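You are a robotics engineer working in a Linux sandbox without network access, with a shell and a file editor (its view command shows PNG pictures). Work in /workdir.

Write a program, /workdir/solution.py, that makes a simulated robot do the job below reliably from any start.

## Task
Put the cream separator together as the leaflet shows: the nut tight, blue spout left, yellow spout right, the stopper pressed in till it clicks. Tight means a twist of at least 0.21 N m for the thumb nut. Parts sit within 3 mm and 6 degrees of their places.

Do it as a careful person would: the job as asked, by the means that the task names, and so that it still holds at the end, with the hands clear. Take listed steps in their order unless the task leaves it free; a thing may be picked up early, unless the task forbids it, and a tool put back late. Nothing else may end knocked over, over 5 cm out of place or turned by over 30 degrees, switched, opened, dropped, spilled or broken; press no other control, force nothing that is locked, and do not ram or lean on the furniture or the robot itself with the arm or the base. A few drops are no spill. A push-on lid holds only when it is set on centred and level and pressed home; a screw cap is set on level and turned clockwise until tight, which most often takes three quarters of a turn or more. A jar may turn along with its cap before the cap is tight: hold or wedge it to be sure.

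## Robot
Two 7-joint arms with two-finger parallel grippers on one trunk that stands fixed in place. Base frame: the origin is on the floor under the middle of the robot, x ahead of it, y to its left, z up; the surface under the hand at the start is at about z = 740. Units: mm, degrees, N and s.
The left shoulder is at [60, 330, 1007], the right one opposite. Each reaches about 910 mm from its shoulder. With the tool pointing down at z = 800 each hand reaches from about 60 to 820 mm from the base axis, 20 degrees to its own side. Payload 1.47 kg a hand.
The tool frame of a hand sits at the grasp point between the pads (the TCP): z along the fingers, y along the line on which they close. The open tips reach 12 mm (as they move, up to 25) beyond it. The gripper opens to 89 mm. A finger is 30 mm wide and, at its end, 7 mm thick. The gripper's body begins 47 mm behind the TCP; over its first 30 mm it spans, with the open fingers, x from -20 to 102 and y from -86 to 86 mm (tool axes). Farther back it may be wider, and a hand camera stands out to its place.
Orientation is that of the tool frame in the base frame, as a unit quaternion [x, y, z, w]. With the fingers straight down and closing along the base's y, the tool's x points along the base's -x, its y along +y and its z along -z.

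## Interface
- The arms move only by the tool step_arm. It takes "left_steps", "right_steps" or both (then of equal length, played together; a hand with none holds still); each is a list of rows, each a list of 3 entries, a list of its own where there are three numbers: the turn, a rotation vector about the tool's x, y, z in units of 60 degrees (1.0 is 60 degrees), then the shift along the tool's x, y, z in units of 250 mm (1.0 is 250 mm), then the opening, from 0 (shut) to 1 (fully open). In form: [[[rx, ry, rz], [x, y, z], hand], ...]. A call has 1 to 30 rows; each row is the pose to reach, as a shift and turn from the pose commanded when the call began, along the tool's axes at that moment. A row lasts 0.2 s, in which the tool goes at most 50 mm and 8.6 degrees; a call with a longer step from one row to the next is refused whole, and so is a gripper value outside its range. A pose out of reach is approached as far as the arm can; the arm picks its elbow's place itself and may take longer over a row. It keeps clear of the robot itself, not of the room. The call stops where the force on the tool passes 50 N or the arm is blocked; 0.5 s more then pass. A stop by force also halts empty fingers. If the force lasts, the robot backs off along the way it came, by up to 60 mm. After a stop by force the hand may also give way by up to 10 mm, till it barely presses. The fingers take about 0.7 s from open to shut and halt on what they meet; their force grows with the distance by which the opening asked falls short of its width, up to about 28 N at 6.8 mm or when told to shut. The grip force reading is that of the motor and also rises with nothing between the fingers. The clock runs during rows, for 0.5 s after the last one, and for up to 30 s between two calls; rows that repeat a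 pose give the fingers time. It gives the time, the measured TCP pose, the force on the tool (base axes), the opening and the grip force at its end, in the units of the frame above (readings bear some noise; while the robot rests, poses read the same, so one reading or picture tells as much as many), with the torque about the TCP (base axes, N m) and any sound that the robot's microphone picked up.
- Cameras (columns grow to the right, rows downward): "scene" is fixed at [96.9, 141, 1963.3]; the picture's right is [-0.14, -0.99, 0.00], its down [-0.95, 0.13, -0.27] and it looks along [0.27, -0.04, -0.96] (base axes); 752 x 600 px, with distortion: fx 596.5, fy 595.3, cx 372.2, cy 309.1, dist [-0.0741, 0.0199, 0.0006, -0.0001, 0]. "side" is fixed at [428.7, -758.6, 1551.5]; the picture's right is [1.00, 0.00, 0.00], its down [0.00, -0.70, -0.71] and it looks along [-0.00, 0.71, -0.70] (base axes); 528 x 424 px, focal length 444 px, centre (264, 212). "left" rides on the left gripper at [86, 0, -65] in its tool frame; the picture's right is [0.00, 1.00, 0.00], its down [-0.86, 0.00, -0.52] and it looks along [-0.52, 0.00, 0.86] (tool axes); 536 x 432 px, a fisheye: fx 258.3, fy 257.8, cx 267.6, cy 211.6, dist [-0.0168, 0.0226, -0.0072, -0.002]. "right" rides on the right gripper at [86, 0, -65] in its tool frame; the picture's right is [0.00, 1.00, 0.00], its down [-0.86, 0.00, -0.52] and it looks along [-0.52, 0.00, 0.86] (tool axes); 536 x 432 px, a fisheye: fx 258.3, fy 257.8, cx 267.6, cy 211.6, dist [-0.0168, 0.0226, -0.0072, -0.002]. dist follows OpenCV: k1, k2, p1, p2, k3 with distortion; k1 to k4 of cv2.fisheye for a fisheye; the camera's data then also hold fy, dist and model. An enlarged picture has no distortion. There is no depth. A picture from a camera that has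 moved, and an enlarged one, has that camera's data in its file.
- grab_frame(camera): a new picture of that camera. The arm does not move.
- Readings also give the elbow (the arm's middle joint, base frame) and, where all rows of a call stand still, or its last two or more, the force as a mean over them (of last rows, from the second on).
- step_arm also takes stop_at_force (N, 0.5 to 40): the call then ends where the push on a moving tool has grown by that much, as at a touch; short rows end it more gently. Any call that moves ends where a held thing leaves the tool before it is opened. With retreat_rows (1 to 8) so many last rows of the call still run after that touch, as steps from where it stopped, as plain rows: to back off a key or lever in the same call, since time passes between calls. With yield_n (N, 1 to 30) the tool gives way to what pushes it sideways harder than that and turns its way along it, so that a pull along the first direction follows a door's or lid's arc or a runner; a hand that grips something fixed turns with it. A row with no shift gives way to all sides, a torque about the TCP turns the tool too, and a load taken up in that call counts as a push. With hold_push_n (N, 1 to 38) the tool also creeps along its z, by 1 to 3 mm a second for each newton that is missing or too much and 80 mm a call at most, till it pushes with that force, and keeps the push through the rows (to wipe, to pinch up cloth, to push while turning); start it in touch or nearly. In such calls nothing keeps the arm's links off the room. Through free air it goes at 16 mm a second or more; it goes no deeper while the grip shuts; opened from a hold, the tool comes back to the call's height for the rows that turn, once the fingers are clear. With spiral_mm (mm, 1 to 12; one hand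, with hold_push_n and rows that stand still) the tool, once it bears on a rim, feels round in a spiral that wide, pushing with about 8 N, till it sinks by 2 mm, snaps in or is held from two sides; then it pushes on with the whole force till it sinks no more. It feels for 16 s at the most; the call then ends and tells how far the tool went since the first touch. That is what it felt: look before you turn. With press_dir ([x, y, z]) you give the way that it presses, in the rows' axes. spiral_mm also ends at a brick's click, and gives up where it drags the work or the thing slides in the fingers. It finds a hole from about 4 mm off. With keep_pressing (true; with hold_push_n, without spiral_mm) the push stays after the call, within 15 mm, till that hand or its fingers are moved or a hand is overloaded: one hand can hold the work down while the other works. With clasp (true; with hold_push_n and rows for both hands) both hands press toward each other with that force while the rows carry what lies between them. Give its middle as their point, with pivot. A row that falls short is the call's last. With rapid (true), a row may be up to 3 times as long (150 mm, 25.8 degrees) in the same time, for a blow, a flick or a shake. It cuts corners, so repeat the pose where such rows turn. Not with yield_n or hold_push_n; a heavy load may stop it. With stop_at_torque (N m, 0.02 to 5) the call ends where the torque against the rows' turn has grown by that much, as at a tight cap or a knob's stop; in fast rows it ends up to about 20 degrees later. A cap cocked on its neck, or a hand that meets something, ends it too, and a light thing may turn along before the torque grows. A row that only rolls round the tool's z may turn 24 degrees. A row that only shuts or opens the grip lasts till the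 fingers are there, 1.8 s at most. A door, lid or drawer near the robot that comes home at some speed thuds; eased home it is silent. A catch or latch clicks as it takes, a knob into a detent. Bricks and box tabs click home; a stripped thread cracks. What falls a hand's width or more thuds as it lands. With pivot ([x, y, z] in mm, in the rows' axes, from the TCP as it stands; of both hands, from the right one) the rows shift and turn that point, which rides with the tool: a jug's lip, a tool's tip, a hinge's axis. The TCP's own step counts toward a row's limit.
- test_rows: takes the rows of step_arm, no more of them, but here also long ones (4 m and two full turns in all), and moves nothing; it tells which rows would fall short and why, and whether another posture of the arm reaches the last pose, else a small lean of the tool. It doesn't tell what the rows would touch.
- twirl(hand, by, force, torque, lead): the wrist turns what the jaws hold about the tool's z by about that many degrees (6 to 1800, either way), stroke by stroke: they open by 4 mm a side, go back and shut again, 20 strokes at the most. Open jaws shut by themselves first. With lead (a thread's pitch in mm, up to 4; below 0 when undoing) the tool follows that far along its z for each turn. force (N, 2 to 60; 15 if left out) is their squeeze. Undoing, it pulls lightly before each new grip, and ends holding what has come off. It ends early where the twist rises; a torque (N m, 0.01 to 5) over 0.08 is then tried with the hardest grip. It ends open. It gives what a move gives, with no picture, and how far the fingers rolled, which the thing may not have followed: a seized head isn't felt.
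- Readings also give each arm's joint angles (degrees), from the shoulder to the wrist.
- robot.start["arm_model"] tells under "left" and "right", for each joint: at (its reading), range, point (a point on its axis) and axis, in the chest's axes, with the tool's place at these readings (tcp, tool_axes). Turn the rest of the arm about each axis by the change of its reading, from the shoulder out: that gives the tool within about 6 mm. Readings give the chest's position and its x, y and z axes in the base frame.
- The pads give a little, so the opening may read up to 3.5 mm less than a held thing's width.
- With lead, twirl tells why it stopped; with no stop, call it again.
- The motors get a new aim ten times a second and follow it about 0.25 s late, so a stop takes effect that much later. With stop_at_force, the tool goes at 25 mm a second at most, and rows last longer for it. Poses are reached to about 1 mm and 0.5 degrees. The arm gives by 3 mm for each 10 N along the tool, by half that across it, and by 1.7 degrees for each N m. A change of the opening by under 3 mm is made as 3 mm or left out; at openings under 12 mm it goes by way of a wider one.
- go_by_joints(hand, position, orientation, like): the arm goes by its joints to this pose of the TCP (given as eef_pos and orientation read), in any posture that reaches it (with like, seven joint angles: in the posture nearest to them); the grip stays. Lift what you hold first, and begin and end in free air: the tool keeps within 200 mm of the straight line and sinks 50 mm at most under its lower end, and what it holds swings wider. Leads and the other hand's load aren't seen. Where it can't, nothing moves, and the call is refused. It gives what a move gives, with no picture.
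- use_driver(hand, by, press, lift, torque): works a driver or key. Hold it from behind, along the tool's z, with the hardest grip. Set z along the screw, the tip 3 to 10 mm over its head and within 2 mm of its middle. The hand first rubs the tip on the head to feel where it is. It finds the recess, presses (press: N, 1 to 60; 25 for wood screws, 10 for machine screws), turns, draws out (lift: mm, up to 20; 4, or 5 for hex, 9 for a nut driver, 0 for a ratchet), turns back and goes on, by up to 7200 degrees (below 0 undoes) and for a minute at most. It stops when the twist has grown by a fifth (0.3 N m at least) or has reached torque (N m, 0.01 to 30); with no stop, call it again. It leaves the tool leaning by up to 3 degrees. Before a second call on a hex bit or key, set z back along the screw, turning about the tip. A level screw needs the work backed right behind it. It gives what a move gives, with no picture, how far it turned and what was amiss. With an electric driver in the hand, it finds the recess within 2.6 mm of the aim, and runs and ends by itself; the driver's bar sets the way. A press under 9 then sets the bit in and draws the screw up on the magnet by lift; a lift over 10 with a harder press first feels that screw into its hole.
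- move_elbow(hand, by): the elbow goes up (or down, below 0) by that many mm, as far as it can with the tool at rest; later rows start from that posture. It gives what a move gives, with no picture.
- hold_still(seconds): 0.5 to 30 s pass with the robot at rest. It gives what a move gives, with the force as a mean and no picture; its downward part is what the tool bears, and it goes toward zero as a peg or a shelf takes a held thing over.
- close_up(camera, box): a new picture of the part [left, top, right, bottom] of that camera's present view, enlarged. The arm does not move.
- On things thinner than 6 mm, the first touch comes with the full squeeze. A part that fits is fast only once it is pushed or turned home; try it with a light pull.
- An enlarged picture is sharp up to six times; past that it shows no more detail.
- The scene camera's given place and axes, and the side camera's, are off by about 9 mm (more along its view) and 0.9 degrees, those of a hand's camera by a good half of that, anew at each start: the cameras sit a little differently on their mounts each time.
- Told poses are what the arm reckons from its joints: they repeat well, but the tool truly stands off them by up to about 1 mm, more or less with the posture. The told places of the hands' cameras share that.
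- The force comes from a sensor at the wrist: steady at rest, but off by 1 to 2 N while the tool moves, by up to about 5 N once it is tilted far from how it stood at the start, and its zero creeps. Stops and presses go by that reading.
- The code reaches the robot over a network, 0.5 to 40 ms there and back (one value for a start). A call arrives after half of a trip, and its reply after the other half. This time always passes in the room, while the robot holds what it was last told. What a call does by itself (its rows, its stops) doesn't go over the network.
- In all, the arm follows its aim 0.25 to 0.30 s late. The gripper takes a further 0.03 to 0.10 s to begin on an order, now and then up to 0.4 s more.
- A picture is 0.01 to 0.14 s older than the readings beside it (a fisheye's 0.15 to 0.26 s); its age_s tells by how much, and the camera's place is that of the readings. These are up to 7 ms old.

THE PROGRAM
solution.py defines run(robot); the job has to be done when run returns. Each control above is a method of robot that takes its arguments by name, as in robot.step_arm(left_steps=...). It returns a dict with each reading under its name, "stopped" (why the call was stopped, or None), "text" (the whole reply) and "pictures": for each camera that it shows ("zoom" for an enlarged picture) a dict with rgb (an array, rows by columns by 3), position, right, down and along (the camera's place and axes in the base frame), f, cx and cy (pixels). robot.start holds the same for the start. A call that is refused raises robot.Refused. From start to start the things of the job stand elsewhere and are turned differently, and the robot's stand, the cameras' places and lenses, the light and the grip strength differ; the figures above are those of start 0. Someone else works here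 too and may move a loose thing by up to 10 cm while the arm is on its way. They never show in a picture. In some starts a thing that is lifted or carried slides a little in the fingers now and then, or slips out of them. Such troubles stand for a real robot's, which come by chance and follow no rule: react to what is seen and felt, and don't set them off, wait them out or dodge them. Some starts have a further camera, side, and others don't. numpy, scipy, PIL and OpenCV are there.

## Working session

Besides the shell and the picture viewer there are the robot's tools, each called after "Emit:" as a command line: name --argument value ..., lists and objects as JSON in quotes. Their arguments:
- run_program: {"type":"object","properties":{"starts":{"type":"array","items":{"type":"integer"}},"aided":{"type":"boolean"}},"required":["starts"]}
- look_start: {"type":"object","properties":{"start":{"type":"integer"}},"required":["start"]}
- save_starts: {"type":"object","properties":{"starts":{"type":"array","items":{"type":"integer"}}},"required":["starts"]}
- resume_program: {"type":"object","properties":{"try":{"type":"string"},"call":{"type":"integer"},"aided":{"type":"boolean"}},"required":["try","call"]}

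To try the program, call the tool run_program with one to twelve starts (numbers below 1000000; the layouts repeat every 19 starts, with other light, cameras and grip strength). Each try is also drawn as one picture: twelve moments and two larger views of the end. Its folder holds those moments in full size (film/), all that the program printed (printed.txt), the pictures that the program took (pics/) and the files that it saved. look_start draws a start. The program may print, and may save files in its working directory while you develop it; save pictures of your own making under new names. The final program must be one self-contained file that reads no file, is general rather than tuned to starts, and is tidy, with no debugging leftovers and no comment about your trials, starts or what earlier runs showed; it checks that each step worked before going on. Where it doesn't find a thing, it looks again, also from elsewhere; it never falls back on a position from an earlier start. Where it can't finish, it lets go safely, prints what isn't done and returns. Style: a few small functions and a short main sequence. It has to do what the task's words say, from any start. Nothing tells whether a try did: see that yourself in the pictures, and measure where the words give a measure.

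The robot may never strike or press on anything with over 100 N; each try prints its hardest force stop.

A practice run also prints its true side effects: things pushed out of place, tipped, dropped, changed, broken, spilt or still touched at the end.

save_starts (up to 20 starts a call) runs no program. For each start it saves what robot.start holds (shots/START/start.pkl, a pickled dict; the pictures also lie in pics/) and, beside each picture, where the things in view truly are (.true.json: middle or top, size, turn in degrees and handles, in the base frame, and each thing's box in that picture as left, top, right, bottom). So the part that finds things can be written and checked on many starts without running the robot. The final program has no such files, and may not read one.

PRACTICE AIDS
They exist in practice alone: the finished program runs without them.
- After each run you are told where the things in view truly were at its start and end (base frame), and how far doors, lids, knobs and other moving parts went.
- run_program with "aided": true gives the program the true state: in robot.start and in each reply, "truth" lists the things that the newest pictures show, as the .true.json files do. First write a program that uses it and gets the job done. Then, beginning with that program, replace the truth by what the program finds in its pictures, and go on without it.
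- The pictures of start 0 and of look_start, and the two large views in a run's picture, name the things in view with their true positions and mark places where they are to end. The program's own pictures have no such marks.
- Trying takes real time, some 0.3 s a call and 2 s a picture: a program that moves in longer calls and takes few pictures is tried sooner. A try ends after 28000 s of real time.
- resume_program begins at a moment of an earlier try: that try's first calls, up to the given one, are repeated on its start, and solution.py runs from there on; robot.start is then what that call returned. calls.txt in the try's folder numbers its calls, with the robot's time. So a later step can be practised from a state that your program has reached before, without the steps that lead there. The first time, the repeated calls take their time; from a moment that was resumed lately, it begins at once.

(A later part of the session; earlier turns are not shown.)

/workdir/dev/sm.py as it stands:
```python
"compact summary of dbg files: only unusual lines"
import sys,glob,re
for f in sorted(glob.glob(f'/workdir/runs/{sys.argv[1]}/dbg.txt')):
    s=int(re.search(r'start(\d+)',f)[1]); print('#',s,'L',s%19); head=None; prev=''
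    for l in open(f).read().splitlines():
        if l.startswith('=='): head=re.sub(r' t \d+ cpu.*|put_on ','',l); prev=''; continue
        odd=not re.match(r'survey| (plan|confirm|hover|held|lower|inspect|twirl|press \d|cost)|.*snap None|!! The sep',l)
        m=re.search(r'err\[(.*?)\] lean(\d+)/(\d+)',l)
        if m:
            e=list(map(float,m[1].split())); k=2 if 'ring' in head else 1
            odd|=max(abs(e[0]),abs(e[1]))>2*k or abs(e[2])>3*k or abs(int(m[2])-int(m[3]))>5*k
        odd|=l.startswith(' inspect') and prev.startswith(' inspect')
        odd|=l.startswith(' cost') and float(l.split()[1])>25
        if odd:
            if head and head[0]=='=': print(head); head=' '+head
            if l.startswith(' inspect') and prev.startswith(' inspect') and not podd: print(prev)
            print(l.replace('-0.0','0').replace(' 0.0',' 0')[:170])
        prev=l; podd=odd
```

```bash
cd /workdir; cat src/80_job.py src/hook.py src/mk.sh
```

```text
# ----------------------------------------------------------------- the job

@dataclass
class Part:
    name: str
    shape: Shape
    seat: float  # the height of its underside over the table, once it is in place
    yaw: float = 0.0
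    short: float = 0.0  # how far over its seat the hand leaves it

    def place(self, base):
        return base @ shift(z=self.seat) @ turn(z=self.yaw)


def pick(bench, thing, arm, hand, width):
    """Takes a last look at a thing from just above, and grips it."""
    arm.opening = width + PLAY
    arm.travel(raised(shift(z=45) @ thing.pose @ hand, TABLE + 100), bench.clear)
    seen = refind(thing, [arm.portrait(thing.shape, thing.pose)], 8)
    dbg('hover', seen, thing.pose)  # DEV
    if seen.evidence < SURE - 2:
        raise Trouble("it is no longer where it was")
    thing.pose = seen.pose
    if arm.feel(thing.pose @ hand, 4) > 2.5:
        raise Trouble("the fingers met something on their way down")
    arm.seize(thing, width)


def look_in_hand(arm):
    """Finds out how the hand holds its load, which may have slid or sagged."""
    shape, pose, tips = arm.load.shape, arm.load.pose, arm.pose @ shift(z=18)
    sag = 9 if GRIPS[shape].wall else 3
    seen = Thing(shape, *refit(shape, [arm.portrait(shape, pose)], pose, (3, 3, 0.7, 0, 0, 0),
                               (9, 3, 8, sag, 18, 0), tips))
    dbg('held', seen, pose, tips, w=arm.width)  # DEV
    if seen.evidence > SURE - 3:
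        arm.grasp = np.linalg.inv(seen.pose) @ arm.pose
    elif arm.width > 10 or shape is not STOPPER:  # fingers on the stopper's shaft may hide its knob
        raise Trouble("it is not seen in the fingers")


def lower(bench, arm, part, place):
    """Brings the held part level over its place and lets it down until it bears."""
    above = raised(place, bench.top + HEADROOM)
    arm.travel(above @ arm.grasp, (above @ arm.grasp)[2, 3])
    for _ in range(3):
        for _ in range(3):
            look_in_hand(arm)
            steady = np.abs(between(arm.pose, above @ arm.grasp)).max() < 3
            arm.move(shift(z=(8 - HEADROOM) * steady) @ above @ arm.grasp, 15)
            if steady:
                break
        goal = raised(shift(z=part.short - 1) @ place @ arm.grasp, TABLE + BASE.height - 44)
        left = arm.feel(goal, 5)
        dbg('lower', arm.pose[:3, 3] - goal[:3, 3])  # DEV
        if left > 3.5 and part.shape is not RING:
            arm.push(8, 3, spiral_mm=3)
            left = arm.feel(goal, 7)
            dbg('spiral', arm.pose[:3, 3] - goal[:3, 3])  # DEV
        if left < 3.5 + 2 * (part.shape is RING):
            return
        arm.move(above @ arm.grasp, 15)
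    raise Trouble("it does not go down onto its seat")


def let_go(bench, arm):
    arm.jaws(min(89, max(13, arm.width + 9)))
    arm.rise(bench.clear)


def hand_over(bench, giver, seat):
    """Passes the stopper to the other hand, which takes its knob from behind."""
    taker, stopper, spot = bench.other(giver), giver.load, shift(*bench.open_spot(giver))
    azimuth, above = heading(seat[:3, 3] - taker.shoulder), raised(seat, bench.top + HEADROOM)
    tilt = min((0, 15), key=lambda t: taker.strain(above @ GRIPS[STOPPER].hand(azimuth, t)) + t / 3)
    offered = spot @ shift(z=260) @ turn(z=90 * giver.sign) @ turn(y=-45) @ shift(z=-34)
    giver.grasp = turn(z=180 - heading(giver.grasp[:3, 2])) @ giver.grasp
    side = 180 * (giver.grasp[2, 0] > 0)  # keeps the two cameras apart
    giver.travel(offered @ giver.grasp, bench.clear + 50)
    look_in_hand(giver)
    giver.move(offered @ giver.grasp)
    knob = shift(*(taker.base - giver.base)[:3, 3]) @ offered @ GRIPS[STOPPER].hand(side, tilt)
    taker.opening = 50
    taker.travel(knob @ shift(z=-45), bench.clear + 50)
    try:
        if taker.feel(knob, 5) > 4:
            raise Trouble("the other hand met something on its way to the knob")
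        taker.seize(stopper, GRIPS[STOPPER].width)
        taker.grasp = turn(z=azimuth - side) @ taker.grasp
        taker.taken_at = spot @ taker.grasp
        giver.jaws(35)
    finally:
        free = giver if taker.load else taker
        free.opening = 35
        free.move(free.pose @ shift(z=-70), 15)
        free.rise(bench.clear + 50)
    return bench.use(taker)


def inspect(bench, part, thing):
    """Whether a thing on the separator sits in its place; looks from more sides where in doubt."""
    arm, shape, pictures = bench.use(bench.active), part.shape, []
    place, limits = part.place(arm.base), np.array((2.5, 2.5, 3, 4.5)) * (4 if shape is RING else 1)
    height, arm.opening = max(bench.clear, place[2, 3] + shape.height + 65), 89
    for twist in (0, 80, -80):
        arm.travel(arm.lifted(arm.above(place[:3, 3], twist), height), height)
        pictures.append(arm.portrait(shape, place))
        thing.pose, thing.score = refit(shape, pictures, place, (3, 3, 0.5, 0, 0, 0),
                                        (8, 8, 10, 14, 14, 0))
        if shape in (BLUE, YELLOW):
            thing.pose, _ = find_tube(pictures, thing.pose, 1 if shape is BLUE else -1)
        dbg('inspect', thing, place)  # DEV
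        _, _, high, _, _, turned = between(place, thing.pose)
        thing.score *= high > -6  # what lies so much lower is the cone beneath
        misses = apart(thing.pose, place), high, lean(thing.pose), abs(turned)
        if thing.evidence > SURE - 2 and all(misses < limits):
            return True
    return False


def carry(bench, part, thing):
    """Takes a thing from where it is to its seat."""
    if thing.lying:
        pick(bench, thing, *choose_lying_grip(bench, thing, SHAFT))
        arm, spin = hand_over(bench, bench.active, part.place(bench.base)), np.eye(4)
    else:
        arm, hand, spin = choose_grip(bench, thing, part.place(bench.base))
        dbg('plan', arm, thing.pose @ hand, part.place(bench.base) @ spin @ hand)  # DEV
        pick(bench, thing, arm, hand, GRIPS[part.shape].width)
    place = part.place(arm.base) @ spin
    if part.shape is STOPPER:  # aims between the tank's hole and the true middle
        place[:2, 3] = (place + bench.built[-1].pose)[:2, 3] / 2
    lower(bench, arm, part, place)
    let_go(bench, arm)


def put_on(bench, part):
    """Puts a part in its place, from the table or from where it sits askew."""
    thing = next((thing for thing in bench.loose
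                  if thing.name == part.name and apart(thing.pose, bench.base) < 30), None)
    if not (thing and inspect(bench, part, thing)):
        if not (thing and thing.evidence > SURE):
            thing = free_stopper(bench, part) if part.shape is STOPPER else bench.locate(part.name)
        carry(bench, part, thing)
        if not inspect(bench, part, thing):
            raise Trouble("it does not sit in its place")
    bench.loose.remove(thing)
    bench.built.append(thing)


def tighten(bench, part):
    """Screws down the nut that stands on the spindle's thread."""
    arm, nut = bench.use(bench.nearest(bench.base)), bench.built[-1]
    hand = arm.above(np.r_[arm.base[:2, 3], (nut.pose @ GRIPS[NUT].hand(0, 0))[2, 3]])
    arm.opening = GRIPS[NUT].width + PLAY
    arm.travel(shift(z=20) @ hand, bench.clear)
    arm.feel(hand, 4)
    for _ in range(7):
        stopped = arm.read(arm.robot.twirl(hand=arm.side, by=1800, force=15, torque=0.3, lead=1.5))
        dbg('twirl', arm.pose[:3, 3] - arm.base[:3, 3], stopped)  # DEV
        if stopped:
            break
    let_go(bench, arm)
    if not (inspect(bench, part, nut) and "torque asked" in str(stopped)):
        raise Trouble("it is not tight on the hood")


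def free_stopper(bench, part):
    """Finds the stopper; lays it on open table if its shaft is hard to get at with this part on."""
    stopper = bench.locate("tank stopper")
    obstacles = bench.obstacles(stopper, Thing(part.shape, part.place(bench.base), 0))
    dbg('cost', min(cost for cost, *_ in lying_grips(bench, stopper, obstacles, SHAFT)))  # DEV
    if not stopper.lying or any(cost < 25 for cost, *_ in lying_grips(bench, stopper, obstacles, SHAFT)):
        return stopper
    pick(bench, stopper, *choose_lying_grip(bench, stopper, SHAFT + KNOB))
    arm = bench.active
    x, y, _ = bench.open_spot(arm)
    arm.taken_at = (shift(x, y, arm.pose[2, 3] + TABLE - stopper.skin[:, 2].min())
                    @ turn(z=-heading(arm.pose[:3, 0])) @ shift(*-arm.pose[:3, 3]) @ arm.pose)
    set_down(bench, arm)
    return bench.locate("tank stopper")


def press_home(bench, part):
    """Presses the stopper's knob with the shut fingers until it clicks."""
    arm, stopper = bench.use(bench.nearest(bench.base)), bench.built[-1]
    hand = arm.above(np.r_[stopper.pose[:2, 3], TABLE + part.seat + STOPPER.height + finger_length(0)])
    arm.opening = 0
    arm.travel(shift(z=12) @ hand, bench.clear)
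    arm.feel(shift(z=-4) @ hand, 5)
    for force in (15, 26, 38):
        if not any(arm.heard_snap for arm in bench.arms):
            arm.push(force, 10)
            dbg('press', force, arm.pose[:3, 3] - hand[:3, 3], arm.heard_snap)  # DEV
    if not any(arm.heard_snap for arm in bench.arms):
        arm.feel(shift(z=-13) @ hand, 40)
        dbg('press more', arm.pose[:3, 3] - hand[:3, 3], arm.heard_snap)  # DEV
    arm.rise(bench.clear)
    if not any(arm.heard_snap for arm in bench.arms):
        raise Trouble("it does not click")
    if not inspect(bench, part, stopper):
        raise Trouble("it does not sit in its place")


def set_down(bench, arm):
    """Puts the hand's load, if any, back on the table, and lifts the hand clear."""
    if arm.load:
        height = max(bench.clear, (raised(arm.load.pose, bench.top + HEADROOM) @ arm.grasp)[2, 3])
        bench.use(arm).travel(shift(z=25) @ arm.taken_at, height)
        arm.feel(arm.taken_at, 4)
    let_go(bench, arm)


def persist(bench, action, part):
    """Carries out an action, beginning anew where it goes wrong; tells whether it got done."""
    dbg('step', part, bench, action.__name__)  # DEV
    for _ in range(5):
        try:
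            action(bench, part)
            return True
        except (Trouble, bench.arms[0].robot.Refused) as trouble:
            print(f"{action.__name__} ({part.name}): {trouble}")
        for arm in sorted(bench.arms, key=lambda arm: bool(arm.load)):
            with suppress(Trouble, arm.robot.Refused):
                set_down(bench, arm)
    return False


JOB = [(Bench.survey, Part("base", BASE, 0)),
       (put_on, Part("bowl foot", FOOT, 54, short=8)),
       (put_on, Part("rubber ring", RING, 64, short=13)),
       *[(put_on, Part("steel cone", CONE, seat)) for seat in (75.5, 84.5, 93.5)],
       (put_on, Part("brass cone", CONE, 102.3)),
       (put_on, Part("bowl hood", HOOD, 72.5)),
       (put_on, Part("thumb nut", NUT, 137.5)),
       (tighten, Part("thumb nut", NUT, 128.5)),
       (put_on, Part("blue spout", BLUE, 50.3, yaw=90)),
       (put_on, Part("yellow spout", YELLOW, 95, yaw=-90)),
       (put_on, Part("float chamber", CHAMBER, 137)),
       (put_on, Part("milk float", FLOAT, 149)),
       (free_stopper, Part("milk tank", TANK, 173.3)),
       (put_on, Part("milk tank", TANK, 173.3)),
       (put_on, Part("tank stopper", STOPPER, 187)),
       (press_home, Part("tank stopper", STOPPER, 186.5))]


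def run(robot):
    bench, left = Bench(robot), list(JOB)
    while left and persist(bench, *left[0]):
        left.pop(0)
    for arm in bench.arms:
        with suppress(Trouble, robot.Refused):
            bench.park(arm)
    print("Not done: " + ", ".join(f"{action.__name__} ({part.name})" for action, part in left)
          if left else "The separator is put together.")

# ---- dev hook
import pickle as _pk, time as _time, sys as _sys, traceback as _tb, builtins as _b
_LOG=[]; _OUT=[]; _SUM=[]; _S={}
def _f(a,n=1): return '['+' '.join(f'{x:.{n}f}' for x in np.ravel(a))+']'
def print(*a):
    s=' '.join(map(str,a)); _OUT.append('!! '+s+f' (call {SPY.n}, pic {len(_LOG)-1})'); _SUM.append(s[7:45]); _S['slip']='slipped' in s
def _true(th):
    n=NAMES[th.shape].split()[-1] if th.shape is CONE else NAMES[th.shape]
    c=moved(th.pose,(32.2*(th.shape in(BLUE,YELLOW)),0,th.shape.height/2))
    T=[t for t in SPY.truth or [] if n in t['name']]
    if not T: return ''
    t=min(T,key=lambda t:np.linalg.norm(t['centre']-c)); return f" err{_f(c-t['centre'])} lean{lean(th.pose):.0f}/{t['tilt']}"
def dbg(tag,*a,**k):
    if tag=='step': _S['b']=a[1]; _S['part']=a[0].name; s=f'== {a[2]} {a[0].name} call {SPY.n} t {SPY.last["time_s"]:.0f} cpu {_time.process_time():.0f}'
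    elif tag=='survey':
        b=a[0]; _S['b']=b; s='survey '+' '.join(_f(x.base[:2,3])+f'{heading(x.base[:3,0]):.1f}' for x in b.arms)+f' leaf{_f(b.leaflet[:2,3],0)} '+' '.join(f'{t.name[:2]}{t.name[-3:]}{t.evidence:.0f}' for t in b.loose)
    elif tag=='plan': s=f' plan {a[0].side} '+' '.join(f'tw{a[0].twist(p):.0f} tilt{np.degrees(np.arcsin(p[2,0])):.0f} {_f(p[:3,3],0)}' for p in a[1:])
    elif a and isinstance(a[0],Thing):
        piv=a[2] if len(a)>2 else shift(*a[1][:3,3]); d=between(piv,a[0].pose@np.linalg.inv(a[1])@piv)
        s=f' {tag} p{len(_LOG)-1} ev{a[0].evidence:.0f} d{_f(d)}'+_true(a[0])
        _LOG[-1].setdefault('fits',[]).append((NAMES[a[0].shape],a[0].pose,a[1])); _LOG[-1]['tag']=tag+' '+NAMES[a[0].shape]
    else: s=f' {tag} '+' '.join(_f(x) if isinstance(x,np.ndarray) else str(x)[:60] for x in a)
    _OUT.append(s+''.join(f' {x}{y}' for x,y in k.items()))
class _Spy:
    def __init__(s,r): s._r=r; s.start=r.start; s.Refused=r.Refused; s.last=r.start; s.n=0; s.truth=None; s.elbow=0; s.low=2000
    def __getattr__(s,k):
        f=getattr(s._r,k)
        def g(**kw):
            s.n+=1
            r=f(**kw)
            if 'left_eef_pos' in r: s.last=r; s.elbow=max(s.elbow*(s.n>12),r['left_elbow'][1]); s.low=min(s.low,r['left_elbow'][2],r['right_elbow'][2])
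            if k=='step_arm' and 'short' in r['text']: _OUT.append(f'  call {s.n} short: '+r['text'][:200].replace('\n',' '))
            if k=='test_rows' and 'short' in r['text']: _OUT.append('  test: '+r['text'][:150])
            if r.get('heard') or (r['stopped'] and 'as was asked' not in r['stopped'] and k!='twirl'): _OUT.append(f'  call {s.n}: {r.get("heard")} {str(r["stopped"])[:110]}')
            if k=='close_up':
                p=dict(r['pictures']['zoom']); p['rgb']=cv2.imencode('.png',p['rgb'][...,::-1])[1]
                arm=_sys._getframe(1).f_locals['self']; s.truth=r.get('truth')
                if _S.pop('slip',0): _OUT.append('  lies '+' '.join(f"{t['centre']} t{t['tilt']}" for t in s.truth or [] if t['name']==_S['part']))
                _LOG.append(dict(tag=_sys._getframe(2).f_code.co_name,call=s.n,side=kw['camera'],pic=p,truth=r.get('truth'),cal=dict(mount_error=arm.mount_error,wood=arm.wood,base=arm.base),mount=arm.mount,rd={a:b for a,b in s.last.items() if a.startswith(kw['camera'])}))
            return r
        return g
_run=run
def run(robot):
    global SPY
    SPY=_Spy(robot); t=_time.time()
    try: _run(SPY)
    except Exception: _OUT.append(_tb.format_exc()); _SUM.append('CRASH '+_tb.format_exc()[-300:])
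    finally:
        _pk.dump(_LOG,open('log.pkl','wb')); open('dbg.txt','w').write('\n'.join(_OUT)+'\n')
        b=_S.get('b'); _b.print(' | '.join(_SUM),'| base',b and _f(b.base[:2,3],0),'elbow',round(SPY.elbow),round(SPY.low),'real',round(_time.time()-t))
#!/bin/bash
cd /workdir
if [ "$1" = final ]; then cat src/[0-9]*.py | grep -v '# DEV$' > solution.py; else cat src/[0-9]*.py $1 src/hook.py > solution.py; fi
python -c "import solution" && rm -rf __pycache__ && wc -l solution.py
```

```bash
cd /workdir; python dev/sm.py '017*' | cut -c1-220 | head -230
```

```text
# 20 L 1
== rubber ring call 93
!! put_on (rubber ring): the fingers shut to 0 mm and not to 4.5 mm (call 109, pic 24)
== steel cone call 143
  call 160: None row 5 (left hand): SLIP
!! put_on (steel cone): it slipped out of the fingers (call 160, pic 35)
  lies [569.0, 380.0, 749.0] t0 [497.0, 397.0, 749.0] t0 [722.0, 92.0, 749.0] t0
== bowl hood call 273
  call 290: thud row 9 (left hand): SLIP
!! put_on (bowl hood): it slipped out of the fingers (call 290, pic 63)
  call 293: thud, thud None
  lies [-99.0, 250.0, 27.0] t125
!! put_on (bowl hood): it is nowhere to be seen (call 326, pic 74)
!! put_on (bowl hood): it is nowhere to be seen (call 354, pic 82)
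!! put_on (bowl hood): it is nowhere to be seen (call 382, pic 90)
!! put_on (bowl hood): it is nowhere to be seen (call 410, pic 98)
!! Not done: put_on (bowl hood), put_on (thumb nut), tighten (thumb nut), put_on (blue spout), put_on (yellow spout), put_on (float chamber), put_on (milk float), free_st
# 21 L 2
== free_stopper milk tank call 426
 cost 69.40231716176041
# 22 L 3
# 23 L 4
== rubber ring call 94
 held p25 ev3 d[-2.9 3.1 10.1 -5.6 -8.5 -0.2] err[36.5 33.7 -13.0] lean9/4 w4.4
!! put_on (rubber ring): it is not seen in the fingers (call 117, pic 25)
== brass cone call 237
 inspect p56 ev22 d[0.9 -0.7 2.5 -0.5 -0.4 0.0] err[1.0 -0.1 1.6] lean1/0
 inspect p57 ev17 d[0.2 0 0.5 0 0 0] err[0.5 0.5 -0.5] lean0/0
== bowl hood call 270
 confirm p60 ev38 d[0.1 0.1 0 0 0 0] err[0.6 2.1 0] lean0/0
== blue spout call 341
  call 359: None row 3 (right hand): SLIP
!! put_on (blue spout): it slipped out of the fingers (call 359, pic 74)
  lies [236.0, 45.0, 757.0] t24
!! put_on (blue spout): it is nowhere to be seen (call 396, pic 85)
!! put_on (blue spout): it is nowhere to be seen (call 424, pic 93)
!! put_on (blue spout): it is nowhere to be seen (call 452, pic 101)
!! put_on (blue spout): it is nowhere to be seen (call 480, pic 109)
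!! Not done: put_on (blue spout), put_on (yellow spout), put_on (float chamber), put_on (milk float), free_stopper (milk tank), put_on (milk tank), put_on (tank stopper),
# 24 L 5
== steel cone call 178
!! put_on (steel cone): the fingers shut to 0 mm and not to 21 mm (call 194, pic 43)
== milk tank call 450
  call 468: thud row 11 (right hand): SLIP
!! put_on (milk tank): it slipped out of the fingers (call 468, pic 103)
  lies [617.0, -566.0, 777.0] t0
== tank stopper call 497
  call 517: thud, thud row 4 (left hand): SLIP
!! put_on (tank stopper): it slipped out of the fingers (call 517, pic 113)
  lies [358.0, -143.0, 750.0] t88
  call 571: thud, thud row 8 (right hand): SLIP
!! put_on (tank stopper): it slipped out of the fingers (call 571, pic 127)
  lies [403.0, 591.0, 750.0] t88
# 26 L 7
== bowl foot call 66
 inspect p20 ev36 d[-0.4 0.9 -0.1 0 0 0] err[0.3 2.2 -0.1] lean0/0
== free_stopper milk tank call 431
 confirm p95 ev22 d[-2.3 -0.1 0 0 0 2.8] err[-1.9 2.2 0] lean88/88
== tank stopper call 468
 confirm p104 ev22 d[-2.5 -0.3 0 0 0 3.1] err[-2.2 2.0 0] lean88/88
 hover p105 ev26 d[1.7 0.2 0 0 0 -0.5] err[-0.8 2.2 0] lean88/88
# 28 L 9
== steel cone call 120
  call 137: None row 7 (left hand): SLIP
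!! put_on (steel cone): it slipped out of the fingers (call 137, pic 30)
  lies [750.0, 59.0, 749.0] t0 [432.0, 536.0, 749.0] t0 [446.0, 264.0, 749.0] t0
== thumb nut call 276
!! put_on (thumb nut): the fingers shut to 0 mm and not to 30 mm (call 292, pic 64)
== yellow spout call 363
 confirm p81 ev29 d[0 0.4 0 0 0 0] err[-0.8 2.4 0] lean0/0
 held p83 ev38 d[-2.2 0.3 0.4 -2.5 -0.4 0] err[-3.5 0.5 -0.1] lean3/3 w8.5
 inspect p84 ev42 d[-0.5 -0.1 -0.5 0.0 0.0 6.0] err[0.1 0.6 -0.5] lean0/0
 inspect p85 ev45 d[-0.8 -0.5 -1.2 -0.2 0.1 4.0] err[-1.3 0.2 -1.1] lean0/0
# 29 L 10
== steel cone call 180
 inspect p45 ev25 d[-0.3 0.4 -0.4 2.1 2.2 0.0] err[-0.0 -0.3 -0.2] lean3/3
 inspect p46 ev20 d[0.2 0.1 0 1.7 2.1 0] err[0.5 -0.5 0.2] lean3/3
== milk float call 395
  call 422 short: time_s: 809.4 left_eef_pos: [487.3, -3.5, 983.9] left_orientation: [0.917, -0.374, -0.131, 051] left_ft_force: [-0.2, -0.3, 0.3] left_wrist_torque: [0.0
== free_stopper milk tank call 426
 cost 105.41294849401736
# 31 L 12
== steel cone call 153
  call 170: None row 4 (left hand): SLIP
!! put_on (steel cone): it slipped out of the fingers (call 170, pic 37)
  lies [430.0, -50.0, 824.0] t1 [311.0, -34.0, 749.0] t0 [534.0, 305.0, 749.0] t0
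== steel cone call 201
  call 219: None row 4 (right hand): SLIP
!! put_on (steel cone): it slipped out of the fingers (call 219, pic 47)
  lies [430.0, -50.0, 824.0] t1 [321.0, -36.0, 749.0] t0 [430.0, -50.0, 833.0] t0
  call 239: None row 5 (right hand): SLIP
!! put_on (steel cone): it slipped out of the fingers (call 239, pic 51)
  lies [430.0, -50.0, 824.0] t1 [316.0, -42.0, 749.0] t0 [430.0, -50.0, 833.0] t0
  call 259: None row 5 (right hand): SLIP
!! put_on (steel cone): it slipped out of the fingers (call 259, pic 55)
  lies [430.0, -50.0, 824.0] t1 [315.0, -43.0, 749.0] t0 [430.0, -50.0, 833.0] t0
  call 279: thud row 9 (right hand): SLIP
!! put_on (steel cone): it slipped out of the fingers (call 279, pic 59)
  lies [430.0, -50.0, 824.0] t1 [315.0, -42.0, 749.0] t0 [430.0, -50.0, 833.0] t0
== bowl hood call 336
  call 343 short: time_s: 519.3 left_eef_pos: [193.6, 392.6, 960.9] left_orientation: [0.962, 0.234, 0.137, 035] left_ft_force: [0.6, -0.1, 0.4] left_wrist_torque: [02, 0
  call 344 short: time_s: 520.0 left_eef_pos: [191.8, 391.8, 960.9] left_orientation: [0.962, 0.234, 0.135, 034] left_ft_force: [0.8, -0.5, 0.3] left_wrist_torque: [0.05,
  call 345 short: time_s: 520.8 left_eef_pos: [191.8, 391.8, 961.0] left_orientation: [0.962, 0.234, 0.135, 034] left_ft_force: [0.8, -0.5, 0.3] left_wrist_torque: [0.06,
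  call 346 short: time_s: 521.5 left_eef_pos: [191.8, 391.8, 961.0] left_orientation: [0.962, 0.234, 0.135, 034] left_ft_force: [0.7, -0.6, 0.3] left_wrist_torque: [0.07,
  call 347 short: time_s: 522.3 left_eef_pos: [191.8, 391.8, 961.0] left_orientation: [0.962, 0.234, 0.135, 034] left_ft_force: [0.7, -0.5, 0.3] left_wrist_torque: [0.05,
  call 348 short: time_s: 523.0 left_eef_pos: [191.8, 391.8, 961.0] left_orientation: [0.962, 0.234, 0.135, 034] left_ft_force: [0.6, -0.6, 0.3] left_wrist_torque: [0.07,
!! put_on (bowl hood): the left arm fell short of a pose (call 348, pic 73)
  call 357 short: time_s: 536.2 left_eef_pos: [193.0, 393.1, 960.0] left_orientation: [0.962, 0.233, 0.139, 034] left_ft_force: [0.4, -0.1, 0.5] left_wrist_torque: [02, 0
  call 358 short: time_s: 537.0 left_eef_pos: [193.2, 393.0, 960.4] left_orientation: [0.962, 0.234, 0.137, 033] left_ft_force: [0.6, -0.3, 0.6] left_wrist_torque: [0.01,
  call 359 short: time_s: 537.7 left_eef_pos: [193.2, 393.0, 960.3] left_orientation: [0.962, 0.234, 0.137, 033] left_ft_force: [0.5, -0.2, 0.6] left_wrist_torque: [0.0, 
  call 360 short: time_s: 538.5 left_eef_pos: [193.2, 392.9, 960.3] left_orientation: [0.962, 0.234, 0.137, 033] left_ft_force: [0.6, -0.3, 0.5] left_wrist_torque: [0.02,
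  call 361 short: time_s: 539.2 left_eef_pos: [193.2, 393.0, 960.3] left_orientation: [0.962, 0.234, 0.137, 033] left_ft_force: [0.5, -0.3, 0.6] left_wrist_torque: [0.02,
  call 362 short: time_s: 540.0 left_eef_pos: [193.2, 393.0, 960.3] left_orientation: [0.962, 0.234, 0.137, 033] left_ft_force: [0.6, -0.2, 0.6] left_wrist_torque: [01, 0
!! put_on (bowl hood): the left arm fell short of a pose (call 362, pic 75)
  call 371 short: time_s: 551.6 left_eef_pos: [193.0, 392.2, 959.5] left_orientation: [0.962, 0.233, 0.138, 034] left_ft_force: [0.6, 0, 0.2] left_wrist_torque: [0.0, 09,
  call 372 short: time_s: 552.4 left_eef_pos: [193.1, 392.1, 959.9] left_orientation: [0.962, 0.233, 0.135, 033] left_ft_force: [0.5, -0.3, 0.2] left_wrist_torque: [0.02,
  call 373 short: time_s: 553.1 left_eef_pos: [193.1, 392.1, 959.8] left_orientation: [0.962, 0.233, 0.135, 033] left_ft_force: [0.5, -0.2, 0.3] left_wrist_torque: [0.02,
  call 374 short: time_s: 553.9 left_eef_pos: [193.1, 392.1, 959.9] left_orientation: [0.962, 0.233, 0.135, 033] left_ft_force: [0.5, -0.2, 0.3] left_wrist_torque: [0.01,
  call 375 short: time_s: 554.6 left_eef_pos: [193.1, 392.1, 959.9] left_orientation: [0.962, 0.233, 0.135, 033] left_ft_force: [0.5, -0.2, 0.3] left_wrist_torque: [0.02,
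  call 376 short: time_s: 555.4 left_eef_pos: [193.1, 392.1, 959.8] left_orientation: [0.962, 0.233, 0.135, 033] left_ft_force: [0.5, -0.2, 0.3] left_wrist_torque: [0.01,
!! put_on (bowl hood): the left arm fell short of a pose (call 376, pic 77)
  call 385 short: time_s: 569.1 left_eef_pos: [193.6, 393.0, 960.2] left_orientation: [0.962, 0.232, 0.138, 032] left_ft_force: [0.5, -0.2, 0.9] left_wrist_torque: [0.02,
  call 386 short: time_s: 569.8 left_eef_pos: [193.6, 392.9, 960.5] left_orientation: [0.963, 0.232, 0.136, 032] left_ft_force: [0.5, -0.5, 0.6] left_wrist_torque: [0.05,
  call 387 short: time_s: 570.6 left_eef_pos: [193.6, 392.9, 960.4] left_orientation: [0.963, 0.232, 0.136, 032] left_ft_force: [0.6, -0.5, 0.6] left_wrist_torque: [0.05,
  call 388 short: time_s: 571.3 left_eef_pos: [193.6, 392.9, 960.4] left_orientation: [0.963, 0.232, 0.136, 032] left_ft_force: [0.6, -0.5, 0.6] left_wrist_torque: [0.05,
  call 389 short: time_s: 572.1 left_eef_pos: [193.6, 392.9, 960.4] left_orientation: [0.963, 0.232, 0.136, 032] left_ft_force: [0.6, -0.4, 0.7] left_wrist_torque: [0.04,
  call 390 short: time_s: 572.8 left_eef_pos: [193.6, 392.9, 960.4] left_orientation: [0.963, 0.232, 0.136, 032] left_ft_force: [0.6, -0.5, 0.7] left_wrist_torque: [0.05,
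!! put_on (bowl hood): the left arm fell short of a pose (call 390, pic 79)
  call 399 short: time_s: 584.6 left_eef_pos: [193.6, 392.6, 961.1] left_orientation: [0.962, 0.232, 0.137, 034] left_ft_force: [1.2, -0.6, 0.7] left_wrist_torque: [0.05,
  call 400 short: time_s: 585.4 left_eef_pos: [193.5, 392.6, 961.4] left_orientation: [0.963, 0.232, 0.134, 034] left_ft_force: [0.7, -0.3, 0.7] left_wrist_torque: [0.02,
  call 401 short: time_s: 586.1 left_eef_pos: [193.5, 392.6, 961.3] left_orientation: [0.963, 0.232, 0.134, 034] left_ft_force: [0.8, -0.3, 0.8] left_wrist_torque: [0.01,
  call 402 short: time_s: 586.9 left_eef_pos: [193.5, 392.6, 961.3] left_orientation: [0.963, 0.232, 0.134, 034] left_ft_force: [0.7, -0.3, 0.7] left_wrist_torque: [0.01,
  call 403 short: time_s: 587.6 left_eef_pos: [193.5, 392.6, 961.3] left_orientation: [0.963, 0.232, 0.134, 034] left_ft_force: [0.7, -0.3, 0.7] left_wrist_torque: [0.02,
  call 404 short: time_s: 588.4 left_eef_pos: [193.5, 392.6, 961.3] left_orientation: [0.963, 0.232, 0.134, 034] left_ft_force: [0.7, -0.3, 0.7] left_wrist_torque: [0.02,
!! put_on (bowl hood): the left arm fell short of a pose (call 404, pic 81)
!! Not done: put_on (bowl hood), put_on (thumb nut), tighten (thumb nut), put_on (blue spout), put_on (yellow spout), put_on (float chamber), put_on (milk float), free_st
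# 33 L 14
== steel cone call 126
!! put_on (steel cone): the fingers shut to 0 mm and not to 21 mm (call 142, pic 31)
 held p36 ev21 d[-1.5 -2.3 1.8 -0.3 -0.9 0] err[-0.2 2.6 -2.0] lean1/0 w20.8
  call 168: None row 3 (left hand): it sank and bears again, or is held from two sides
 spiral [-0.7 1.4 -0.3]
 inspect p37 ev21 d[-0.6 0.6 0 1.0 0.8 0] err[0.3 2.2 0.3] lean1/2
== brass cone call 230
 inspect p55 ev23 d[-0.7 0.6 -0.4 0 0 0] err[0.2 2.4 -1.4] lean0/1
== bowl hood call 257
 held p60 ev35 d[-1.8 -1.0 2.3 -0.2 -0.3 0] err[-0.2 2.3 -1.7] lean1/0 w58.0
  call 281: None row 3 (left hand): it sank and bears again, or is held from two sides
 spiral [-0.5 1.9 -0.9]
== thumb nut call 287
 held p66 ev17 d[-2.8 -1.0 2.9 3.2 -1.2 0] err[-0.8 2.4 -2.7] lean4/4 w30.1
 held p67 ev18 d[0.1 -0.2 0.3 0 0 0] err[-0.1 3.1 -2.8] lean0/1 w30.1
  call 314: thud None
 inspect p68 ev5 d[1.5 2.6 -12.7 4.1 -11.7 0] err[-64.2 180.9 125.1] lean12/0
 inspect p69 ev4 d[0.4 2.2 -8.9 13.9 10.4 -0.4] err[-62.5 179.2 128.7] lean17/0
 inspect p70 ev3 d[1.0 -0.6 -11.5 -3.9 -8.5 0] err[-64.3 178.7 126.4] lean9/0
!! put_on (thumb nut): it does not sit in its place (call 323, pic 70)
 inspect p71 ev5 d[8.8 -1.6 0.1 -10.3 -1.7 0.4] err[-55.6 178.5 137.9] lean10/0
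 inspect p72 ev4 d[3.0 2.1 -10.4 3.8 -12.6 0] err[-62.8 180.4 127.5] lean13/0
 inspect p73 ev3 d[1.8 -1.0 -11.2 -7.6 -12.2 -0.7] err[-63.9 178.8 126.5] lean14/0
!! put_on (thumb nut): it is no longer where it was (call 349, pic 77)
== blue spout call 391
 inspect p91 ev48 d[-0.1 -0.6 -0.1 -2.2 -0.4 2.0] err[0.3 2.3 -1.5] lean2/2
== float chamber call 452
 hover p102 ev17 d[2.6 2.7 0 0 0 0] err[3.2 2.5 0.8] lean0/0
 held p103 ev39 d[-0.8 -2.1 2.6 2.5 -0.3 0] err[0.3 2.6 -1.3] lean3/3 w8.4
== milk float call 481
 held p109 ev15 d[-3.1 -0.2 2.6 -0.2 3.4 0] err[-0.8 2.9 -2.9] lean3/0 w13.6
 held p110 ev16 d[0 -0.3 0.2 0 0 0] err[-1.3 2.2 -2.6] lean0/4 w13.6
 inspect p111 ev17 d[-0.4 0.5 -3.9 -0.1 0.9 0] err[-1.4 3.3 -4.0] lean1/0
== tank stopper call 548
 hover p124 ev25 d[-1.1 0 0 0 0 0.4] err[-2.3 0.3 0] lean88/88
 held p125 ev19 d[-2.6 -0.7 -5.1 -0.5 -17.6 0] err[2.2 7.5 1.3] lean62/45 w6.8
# 34 L 15
== yellow spout call 337
 confirm p81 ev43 d[0.1 -0.2 0 0 0 0] err[-1.6 2.1 0] lean0/0
 held p83 ev45 d[-1.4 0.5 1.3 -3.7 -0.1 0] err[-3.1 0.3 -0.9] lean4/4 w9.1
 held p84 ev47 d[0.1 0.1 0 0 0 0] err[-2.4 0.4 -0.4] lean0/0 w9.1
 inspect p85 ev54 d[-0.6 0.1 -0.5 0.0 0.0 6.0] err[0.8 0.2 -0.5] lean0/0
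 inspect p86 ev48 d[-0.7 0 -0.5 0 0 5.0] err[0.1 0 -0.5] lean0/0
 inspect p87 ev49 d[-0.6 0 -0.5 0 0 5.0] err[0.2 0 -0.5] lean0/0
!! put_on (yellow spout): it does not sit in its place (call 395, pic 87)
 inspect p88 ev55 d[-1.1 0.4 -0.5 0.0 0.0 6.0] err[0.3 0.5 -0.5] lean0/0
 inspect p89 ev44 d[-0.9 0.3 -0.4 0 0 5.0] err[-0.1 0.3 -0.4] lean0/0
 inspect p90 ev46 d[-0.8 0.2 -0.5 0 0 5.0] err[0.0 0.3 -0.5] lean0/0
== tank stopper call 525
 held p121 ev6 d[1.4 0.3 -1.0 -0.4 3.0 0] err[-0.9 2.2 0] lean48/45 w6.8
# 35 L 16
```

```bash
cd /workdir; cat dev/off.py dev/sm.py dev/ed.py dev/lm.py dev/tr.py; ls runs/017_start31 | head
```

```text
import sys,glob,pickle,time,types
src=''.join(open(f).read() for f in sorted(glob.glob('/workdir/src/[0-9]*.py')))
open('/workdir/dev/core.py','w').write(src)
from core import *
np.set_printoptions(precision=2,suppress=True,linewidth=190)
class FArm:
    def __init__(s,side):
        s.side=side; s.mount=shift(86,0,-65); s.mount[:3,:3]=np.array([[0,1,0],[-.8554,0,-.518],[-.518,0,.8554]]).T; s.mount_error=np.eye(4)
def load(run,idx=None):
    L=pickle.load(open(glob.glob(f'/workdir/runs/{run}/log.pkl')[0],'rb')); A={s:FArm(s) for s in('left','right')}; P=[]
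    for i,l in enumerate(L):
        if l['side'] not in A or (idx is not None and i not in idx): P.append(None); continue
        a=A[l['side']]; d=dict(l['pic']); a.mount=l.get('mount',a.mount); a.heard_snap=False; a.load=None; l.get('rd',{}).update(stopped=None)
        if 'rd' in l:
            d['rgb']=np.ascontiguousarray(cv2.imdecode(d['rgb'],1)[...,::-1]); Arm.read(a,l['rd'])
        else: a.pose=shift(*l['p']); a.pose[:3,:3]=l['R']; a.width=l['w']
        p=Picture(d,a); p.truth=l['truth']; p.tag=l['tag']; p.hand=a.pose; p.w=a.width; p.fits=l.get('fits',[]); P.append(p)
    for l in L:
        for k,v in l.get('cal',{}).items(): setattr(A[l['side']],k,v)
    return A,P
def draw(p,items,k=1):
    im=cv2.resize(p.rgb,None,fx=k,fy=k,interpolation=cv2.INTER_CUBIC)
    for sh,T in items:
        e=sh.edges(moved(np.linalg.inv(T),p.pose[:3,3])) if isinstance(sh,Shape) else sh
        for u,v in (p.pixels(e[:,:3],T)[0]+.5)*k:
            if 0<=u<im.shape[1]-1 and 0<=v<im.shape[0]-1: im[int(v-.5):int(v+1.5),int(u-.5):int(u+1.5)]=(0,255,0)
    return im
def mont(ims,cols,sz=None):
    ims=[cv2.resize(i,(sz,sz),interpolation=cv2.INTER_AREA) if sz else i for i in ims]
    while len(ims)%cols: ims.append(ims[0]*0)
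    cv2.imwrite('/workdir/dev/a.png',np.vstack([np.hstack(ims[k:k+cols]) for k in range(0,len(ims),cols)])[...,::-1])
SH={'bowl foot':FOOT,'rubber ring':RING,'steel cone':CONE,'brass cone':CONE,'bowl hood':HOOD,'thumb nut':NUT,'blue spout':BLUE,'yellow spout':YELLOW,'float chamber':CHAMBER,'milk float':FLOAT,'milk tank':TANK,'tank stopper':STOPPER,'tap block':BLOCK}
def tpose(t):
    return shift(*t['centre'][:2],t['foot_top_z'][0])@turn(z=t['yaw'])@shift(-32.2 if 'spout' in t['name'] else 0)
def refine(sh,obs,w=1.5):
    "per corner: best (r,h) and strength"
    out=[]
    for r,h in sh.section:
        if r==0: continue
        D=np.array(list(product(np.arange(-w,w+.01,.1),repeat=2))); S=np.zeros(len(D)); n=0
        for p,T in obs:
            e=sh.edges(moved(np.linalg.inv(T),p.pose[:3,3])); e=e[(abs(np.hypot(e[:,0],e[:,1])-r)<1e-3)&(abs(e[:,2]-h)<1e-3)]
            if len(e)<4: continue
            M=np.tile(np.eye(4),(len(D),1,1)); M[:,0,0]=M[:,1,1]=1+D[:,0]/r; M[:,2,3]=D[:,1]
            S+=p.agreement(e,T@M,2).sum(1); n+=len(e)
        if n: k=S.argmax(); out.append(f'({r:g},{h:g}){S[len(D)//2]/n:.1f}>({r+D[k,0]:.1f},{h+D[k,1]:.1f}){S[k]/n:.1f}')
    return ' '.join(out)
def peaks(sh,obs,R,H,n=14):
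    from scipy.ndimage import maximum_filter
    Rg,Hg=np.meshgrid(np.arange(*R,.2),np.arange(*H,.2)); M=np.tile(np.eye(4),(Rg.size,1,1)); M[:,0,0]=M[:,1,1]=Rg.ravel()/30; M[:,2,3]=Hg.ravel()
    e=circle(30,0,90); S=0
    for p,T in obs: S=S+np.concatenate([np.maximum(p.agreement(e,T@M[k:k+20000],2)-.6,0).mean(1) for k in range(0,len(M),20000)])/len(obs)
    S=S.reshape(Rg.shape); pk=sorted(map(tuple,np.argwhere(S==maximum_filter(S,9))),key=lambda k:-S[k])[:n]
    return ' '.join(f'({Rg[k]:.1f},{Hg[k]:.1f}):{S[k]:.2f}' for k in pk)
"compact summary of dbg files: only unusual lines"
import sys,glob,re
for f in sorted(glob.glob(f'/workdir/runs/{sys.argv[1]}/dbg.txt')):
    s=int(re.search(r'start(\d+)',f)[1]); print('#',s,'L',s%19); head=None; prev=''
    for l in open(f).read().splitlines():
        if l.startswith('=='): head=re.sub(r' t \d+ cpu.*|put_on ','',l); prev=''; continue
        odd=not re.match(r'survey| (plan|confirm|hover|held|lower|inspect|twirl|press \d|cost)|.*snap None|!! The sep',l)
        m=re.search(r'err\[(.*?)\] lean(\d+)/(\d+)',l)
        if m:
            e=list(map(float,m[1].split())); k=2 if 'ring' in head else 1
            odd|=max(abs(e[0]),abs(e[1]))>2*k or abs(e[2])>3*k or abs(int(m[2])-int(m[3]))>5*k
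        odd|=l.startswith(' inspect') and prev.startswith(' inspect')
        odd|=l.startswith(' cost') and float(l.split()[1])>25
        if odd:
            if head and head[0]=='=': print(head); head=' '+head
            if l.startswith(' inspect') and prev.startswith(' inspect') and not podd: print(prev)
            print(l.replace('-0.0','0').replace(' 0.0',' 0')[:170])
        prev=l; podd=odd
def sub(f,a,b):
    f='/workdir/src/'+f; s=open(f).read(); assert s.count(a)==1,(f,a,s.count(a)); open(f,'w').write(s.replace(a,b))
def cut(f,a,z,b):
    "replace from a up to (not including) z"
    f='/workdir/src/'+f; s=open(f).read(); assert s.count(a)==1,(f,a,s.count(a)); i=s.index(a); j=s.index(z,i+1) if z else len(s); open(f,'w').write(s[:i]+b+s[j:])
import sys,pickle,re,cv2,numpy as np,glob
L=pickle.load(open(glob.glob(f'/workdir/runs/{sys.argv[1]}/log.pkl')[0],'rb')); cols=int(sys.argv[3]); sz=int(sys.argv[4])
ims=[]
for i,l in enumerate(L):
    if re.search(sys.argv[2],f"{i} {l['tag']}"):
        im=l['pic']['rgb']
        if im.ndim<3: im=cv2.imdecode(im,1)[...,::-1]
        im=im[::-1,::-1] if l['side'] in('left','right') else im
        o=cv2.resize(im,(sz,sz),interpolation=cv2.INTER_AREA); cv2.putText(o,f"{i} {l['tag']}",(3,14),0,.5,(0,255,0)); ims.append(o)
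while len(ims)%cols: ims.append(ims[0]*0)
cv2.imwrite('/workdir/dev/a.png',np.vstack([np.hstack(ims[k:k+cols]) for k in range(0,len(ims),cols)])[...,::-1])
import sys,pickle,glob,re
L=pickle.load(open(glob.glob(f'/workdir/runs/{sys.argv[1]}/log.pkl')[0],'rb'))
for i in range(int(sys.argv[2]),min(len(L),int(sys.argv[3])+1)):
    l=L[i]; print(i,l['tag'],l['call'],'|',' ; '.join(f"{t['name']} {t['centre']} t{t['tilt']}" for t in l['truth'] or [] if re.search(sys.argv[4],t['name'])))
calls.txt
dbg.txt
film
film.png
log.pkl
pics
printed.txt
solution.py
```

View /workdir/start0/pics/000_side.png

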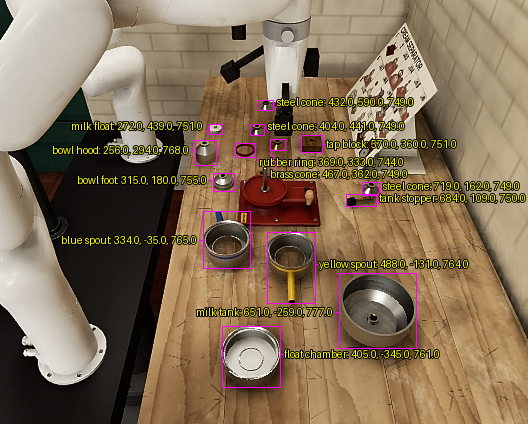

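```bash
cd /workdir; grep -n "343\b" runs/017_start31/calls.txt | cut -c1-900; sed -n '155,172p' runs/017_start31/calls.txt | cut -c1-260; grep -c . runs/017_start31/calls.txt; grep -n 'steel cone call 201' -A32 runs/017_start31/dbg.txt | cut -c1-200
```

```text
343:343 519.3 s step_arm
155 255.8 s hold_still
156 255.8 s close_up
157 261.9 s step_arm
158 262.9 s hold_still
159 262.9 s close_up
160 264.5 s step_arm
161 265.5 s hold_still
162 265.5 s close_up
163 266.8 s test_rows
164 268.9 s step_arm
165 270.5 s step_arm
166 271.5 s hold_still
167 271.5 s close_up
168 274.7 s step_arm
169 275.6 s step_arm
170 276.8 s step_arm
171 277.7 s step_arm
172 280.3 s step_arm
407
38:== put_on steel cone call 201 t 321 cpu 104
39- confirm p46 ev22 d[-0.2 0.5 0.0 0.0 0.0 0.0] err[-0.4 1.1 -0.2] lean0/0
40- plan right tw-5 tilt0 [311 -33 776] tw-7 tilt0 [430 -51 870]
41- hover p47 ev26 d[0.0 -0.1 0.0 0.0 0.0 0.0] err[-0.3 1.0 -0.2] lean0/0
42-  call 219: None row 4 (right hand): SLIP
43-!! put_on (steel cone): it slipped out of the fingers (call 219, pic 47)
44-  lies [430.0, -50.0, 824.0] t1 [321.0, -36.0, 749.0] t0 [430.0, -50.0, 833.0] t0
45- confirm p50 ev24 d[-0.0 0.2 0.0 0.0 0.0 0.0] err[-0.7 0.7 -0.2] lean0/0
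46- plan right tw101 tilt0 [320 -35 776] tw-7 tilt0 [430 -51 870]
47- hover p51 ev27 d[-0.0 -0.6 0.0 0.0 0.0 0.0] err[-0.7 0.1 -0.2] lean0/0
48-  call 239: None row 5 (right hand): SLIP
49-!! put_on (steel cone): it slipped out of the fingers (call 239, pic 51)
50-  lies [430.0, -50.0, 824.0] t1 [316.0, -42.0, 749.0] t0 [430.0, -50.0, 833.0] t0
51- confirm p54 ev24 d[-0.3 0.2 0.0 0.0 0.0 0.0] err[0.0 0.4 -0.2] lean0/0
52- plan right tw-3 tilt0 [316 -42 776] tw-7 tilt0 [430 -51 870]
53- hover p55 ev26 d[0.3 -0.1 0.0 0.0 0.0 0.0] err[0.3 0.3 -0.2] lean0/0
54-  call 259: None row 5 (right hand): SLIP
55-!! put_on (steel cone): it slipped out of the fingers (call 259, pic 55)
56-  lies [430.0, -50.0, 824.0] t1 [315.0, -43.0, 749.0] t0 [430.0, -50.0, 833.0] t0
57- confirm p58 ev23 d[-0.0 0.3 0.0 0.0 0.0 0.0] err[-0.0 -0.0 -0.2] lean0/0
58- plan right tw-3 tilt0 [315 -43 776] tw-7 tilt0 [430 -51 870]
59- hover p59 ev26 d[0.4 0.0 0.0 0.0 0.0 0.0] err[0.3 0.0 -0.2] lean0/0
60-  call 279: thud row 9 (right hand): SLIP
61-!! put_on (steel cone): it slipped out of the fingers (call 279, pic 59)
62-  lies [430.0, -50.0, 824.0] t1 [315.0, -42.0, 749.0] t0 [430.0, -50.0, 833.0] t0
63- confirm p62 ev24 d[-0.1 0.2 0.0 0.0 0.0 0.0] err[-0.0 0.8 -0.2] lean0/0
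64- plan right tw-4 tilt0 [315 -41 776] tw-7 tilt0 [430 -51 870]
65- hover p63 ev26 d[0.3 -0.1 0.0 0.0 0.0 0.0] err[0.2 0.6 -0.2] lean0/0
66- held p64 ev19 d[0.0 0.3 0.4 -0.0 -0.0 -0.0] err[0.8 0.2 0.4] lean0/0 w20.7
67- lower [0.2 0.6 1.0]
68- inspect p65 ev17 d[0.1 0.2 -0.1 0.0 0.0 -0.0] err[-0.2 0.3 0.2] lean0/1
69-== put_on brass cone call 308 t 468 cpu 138
70- confirm p68 ev32 d[0.1 0.3 1.3 0.0 -0.3 0.0] err[1.0 0.0 1.1] lean0/0
```

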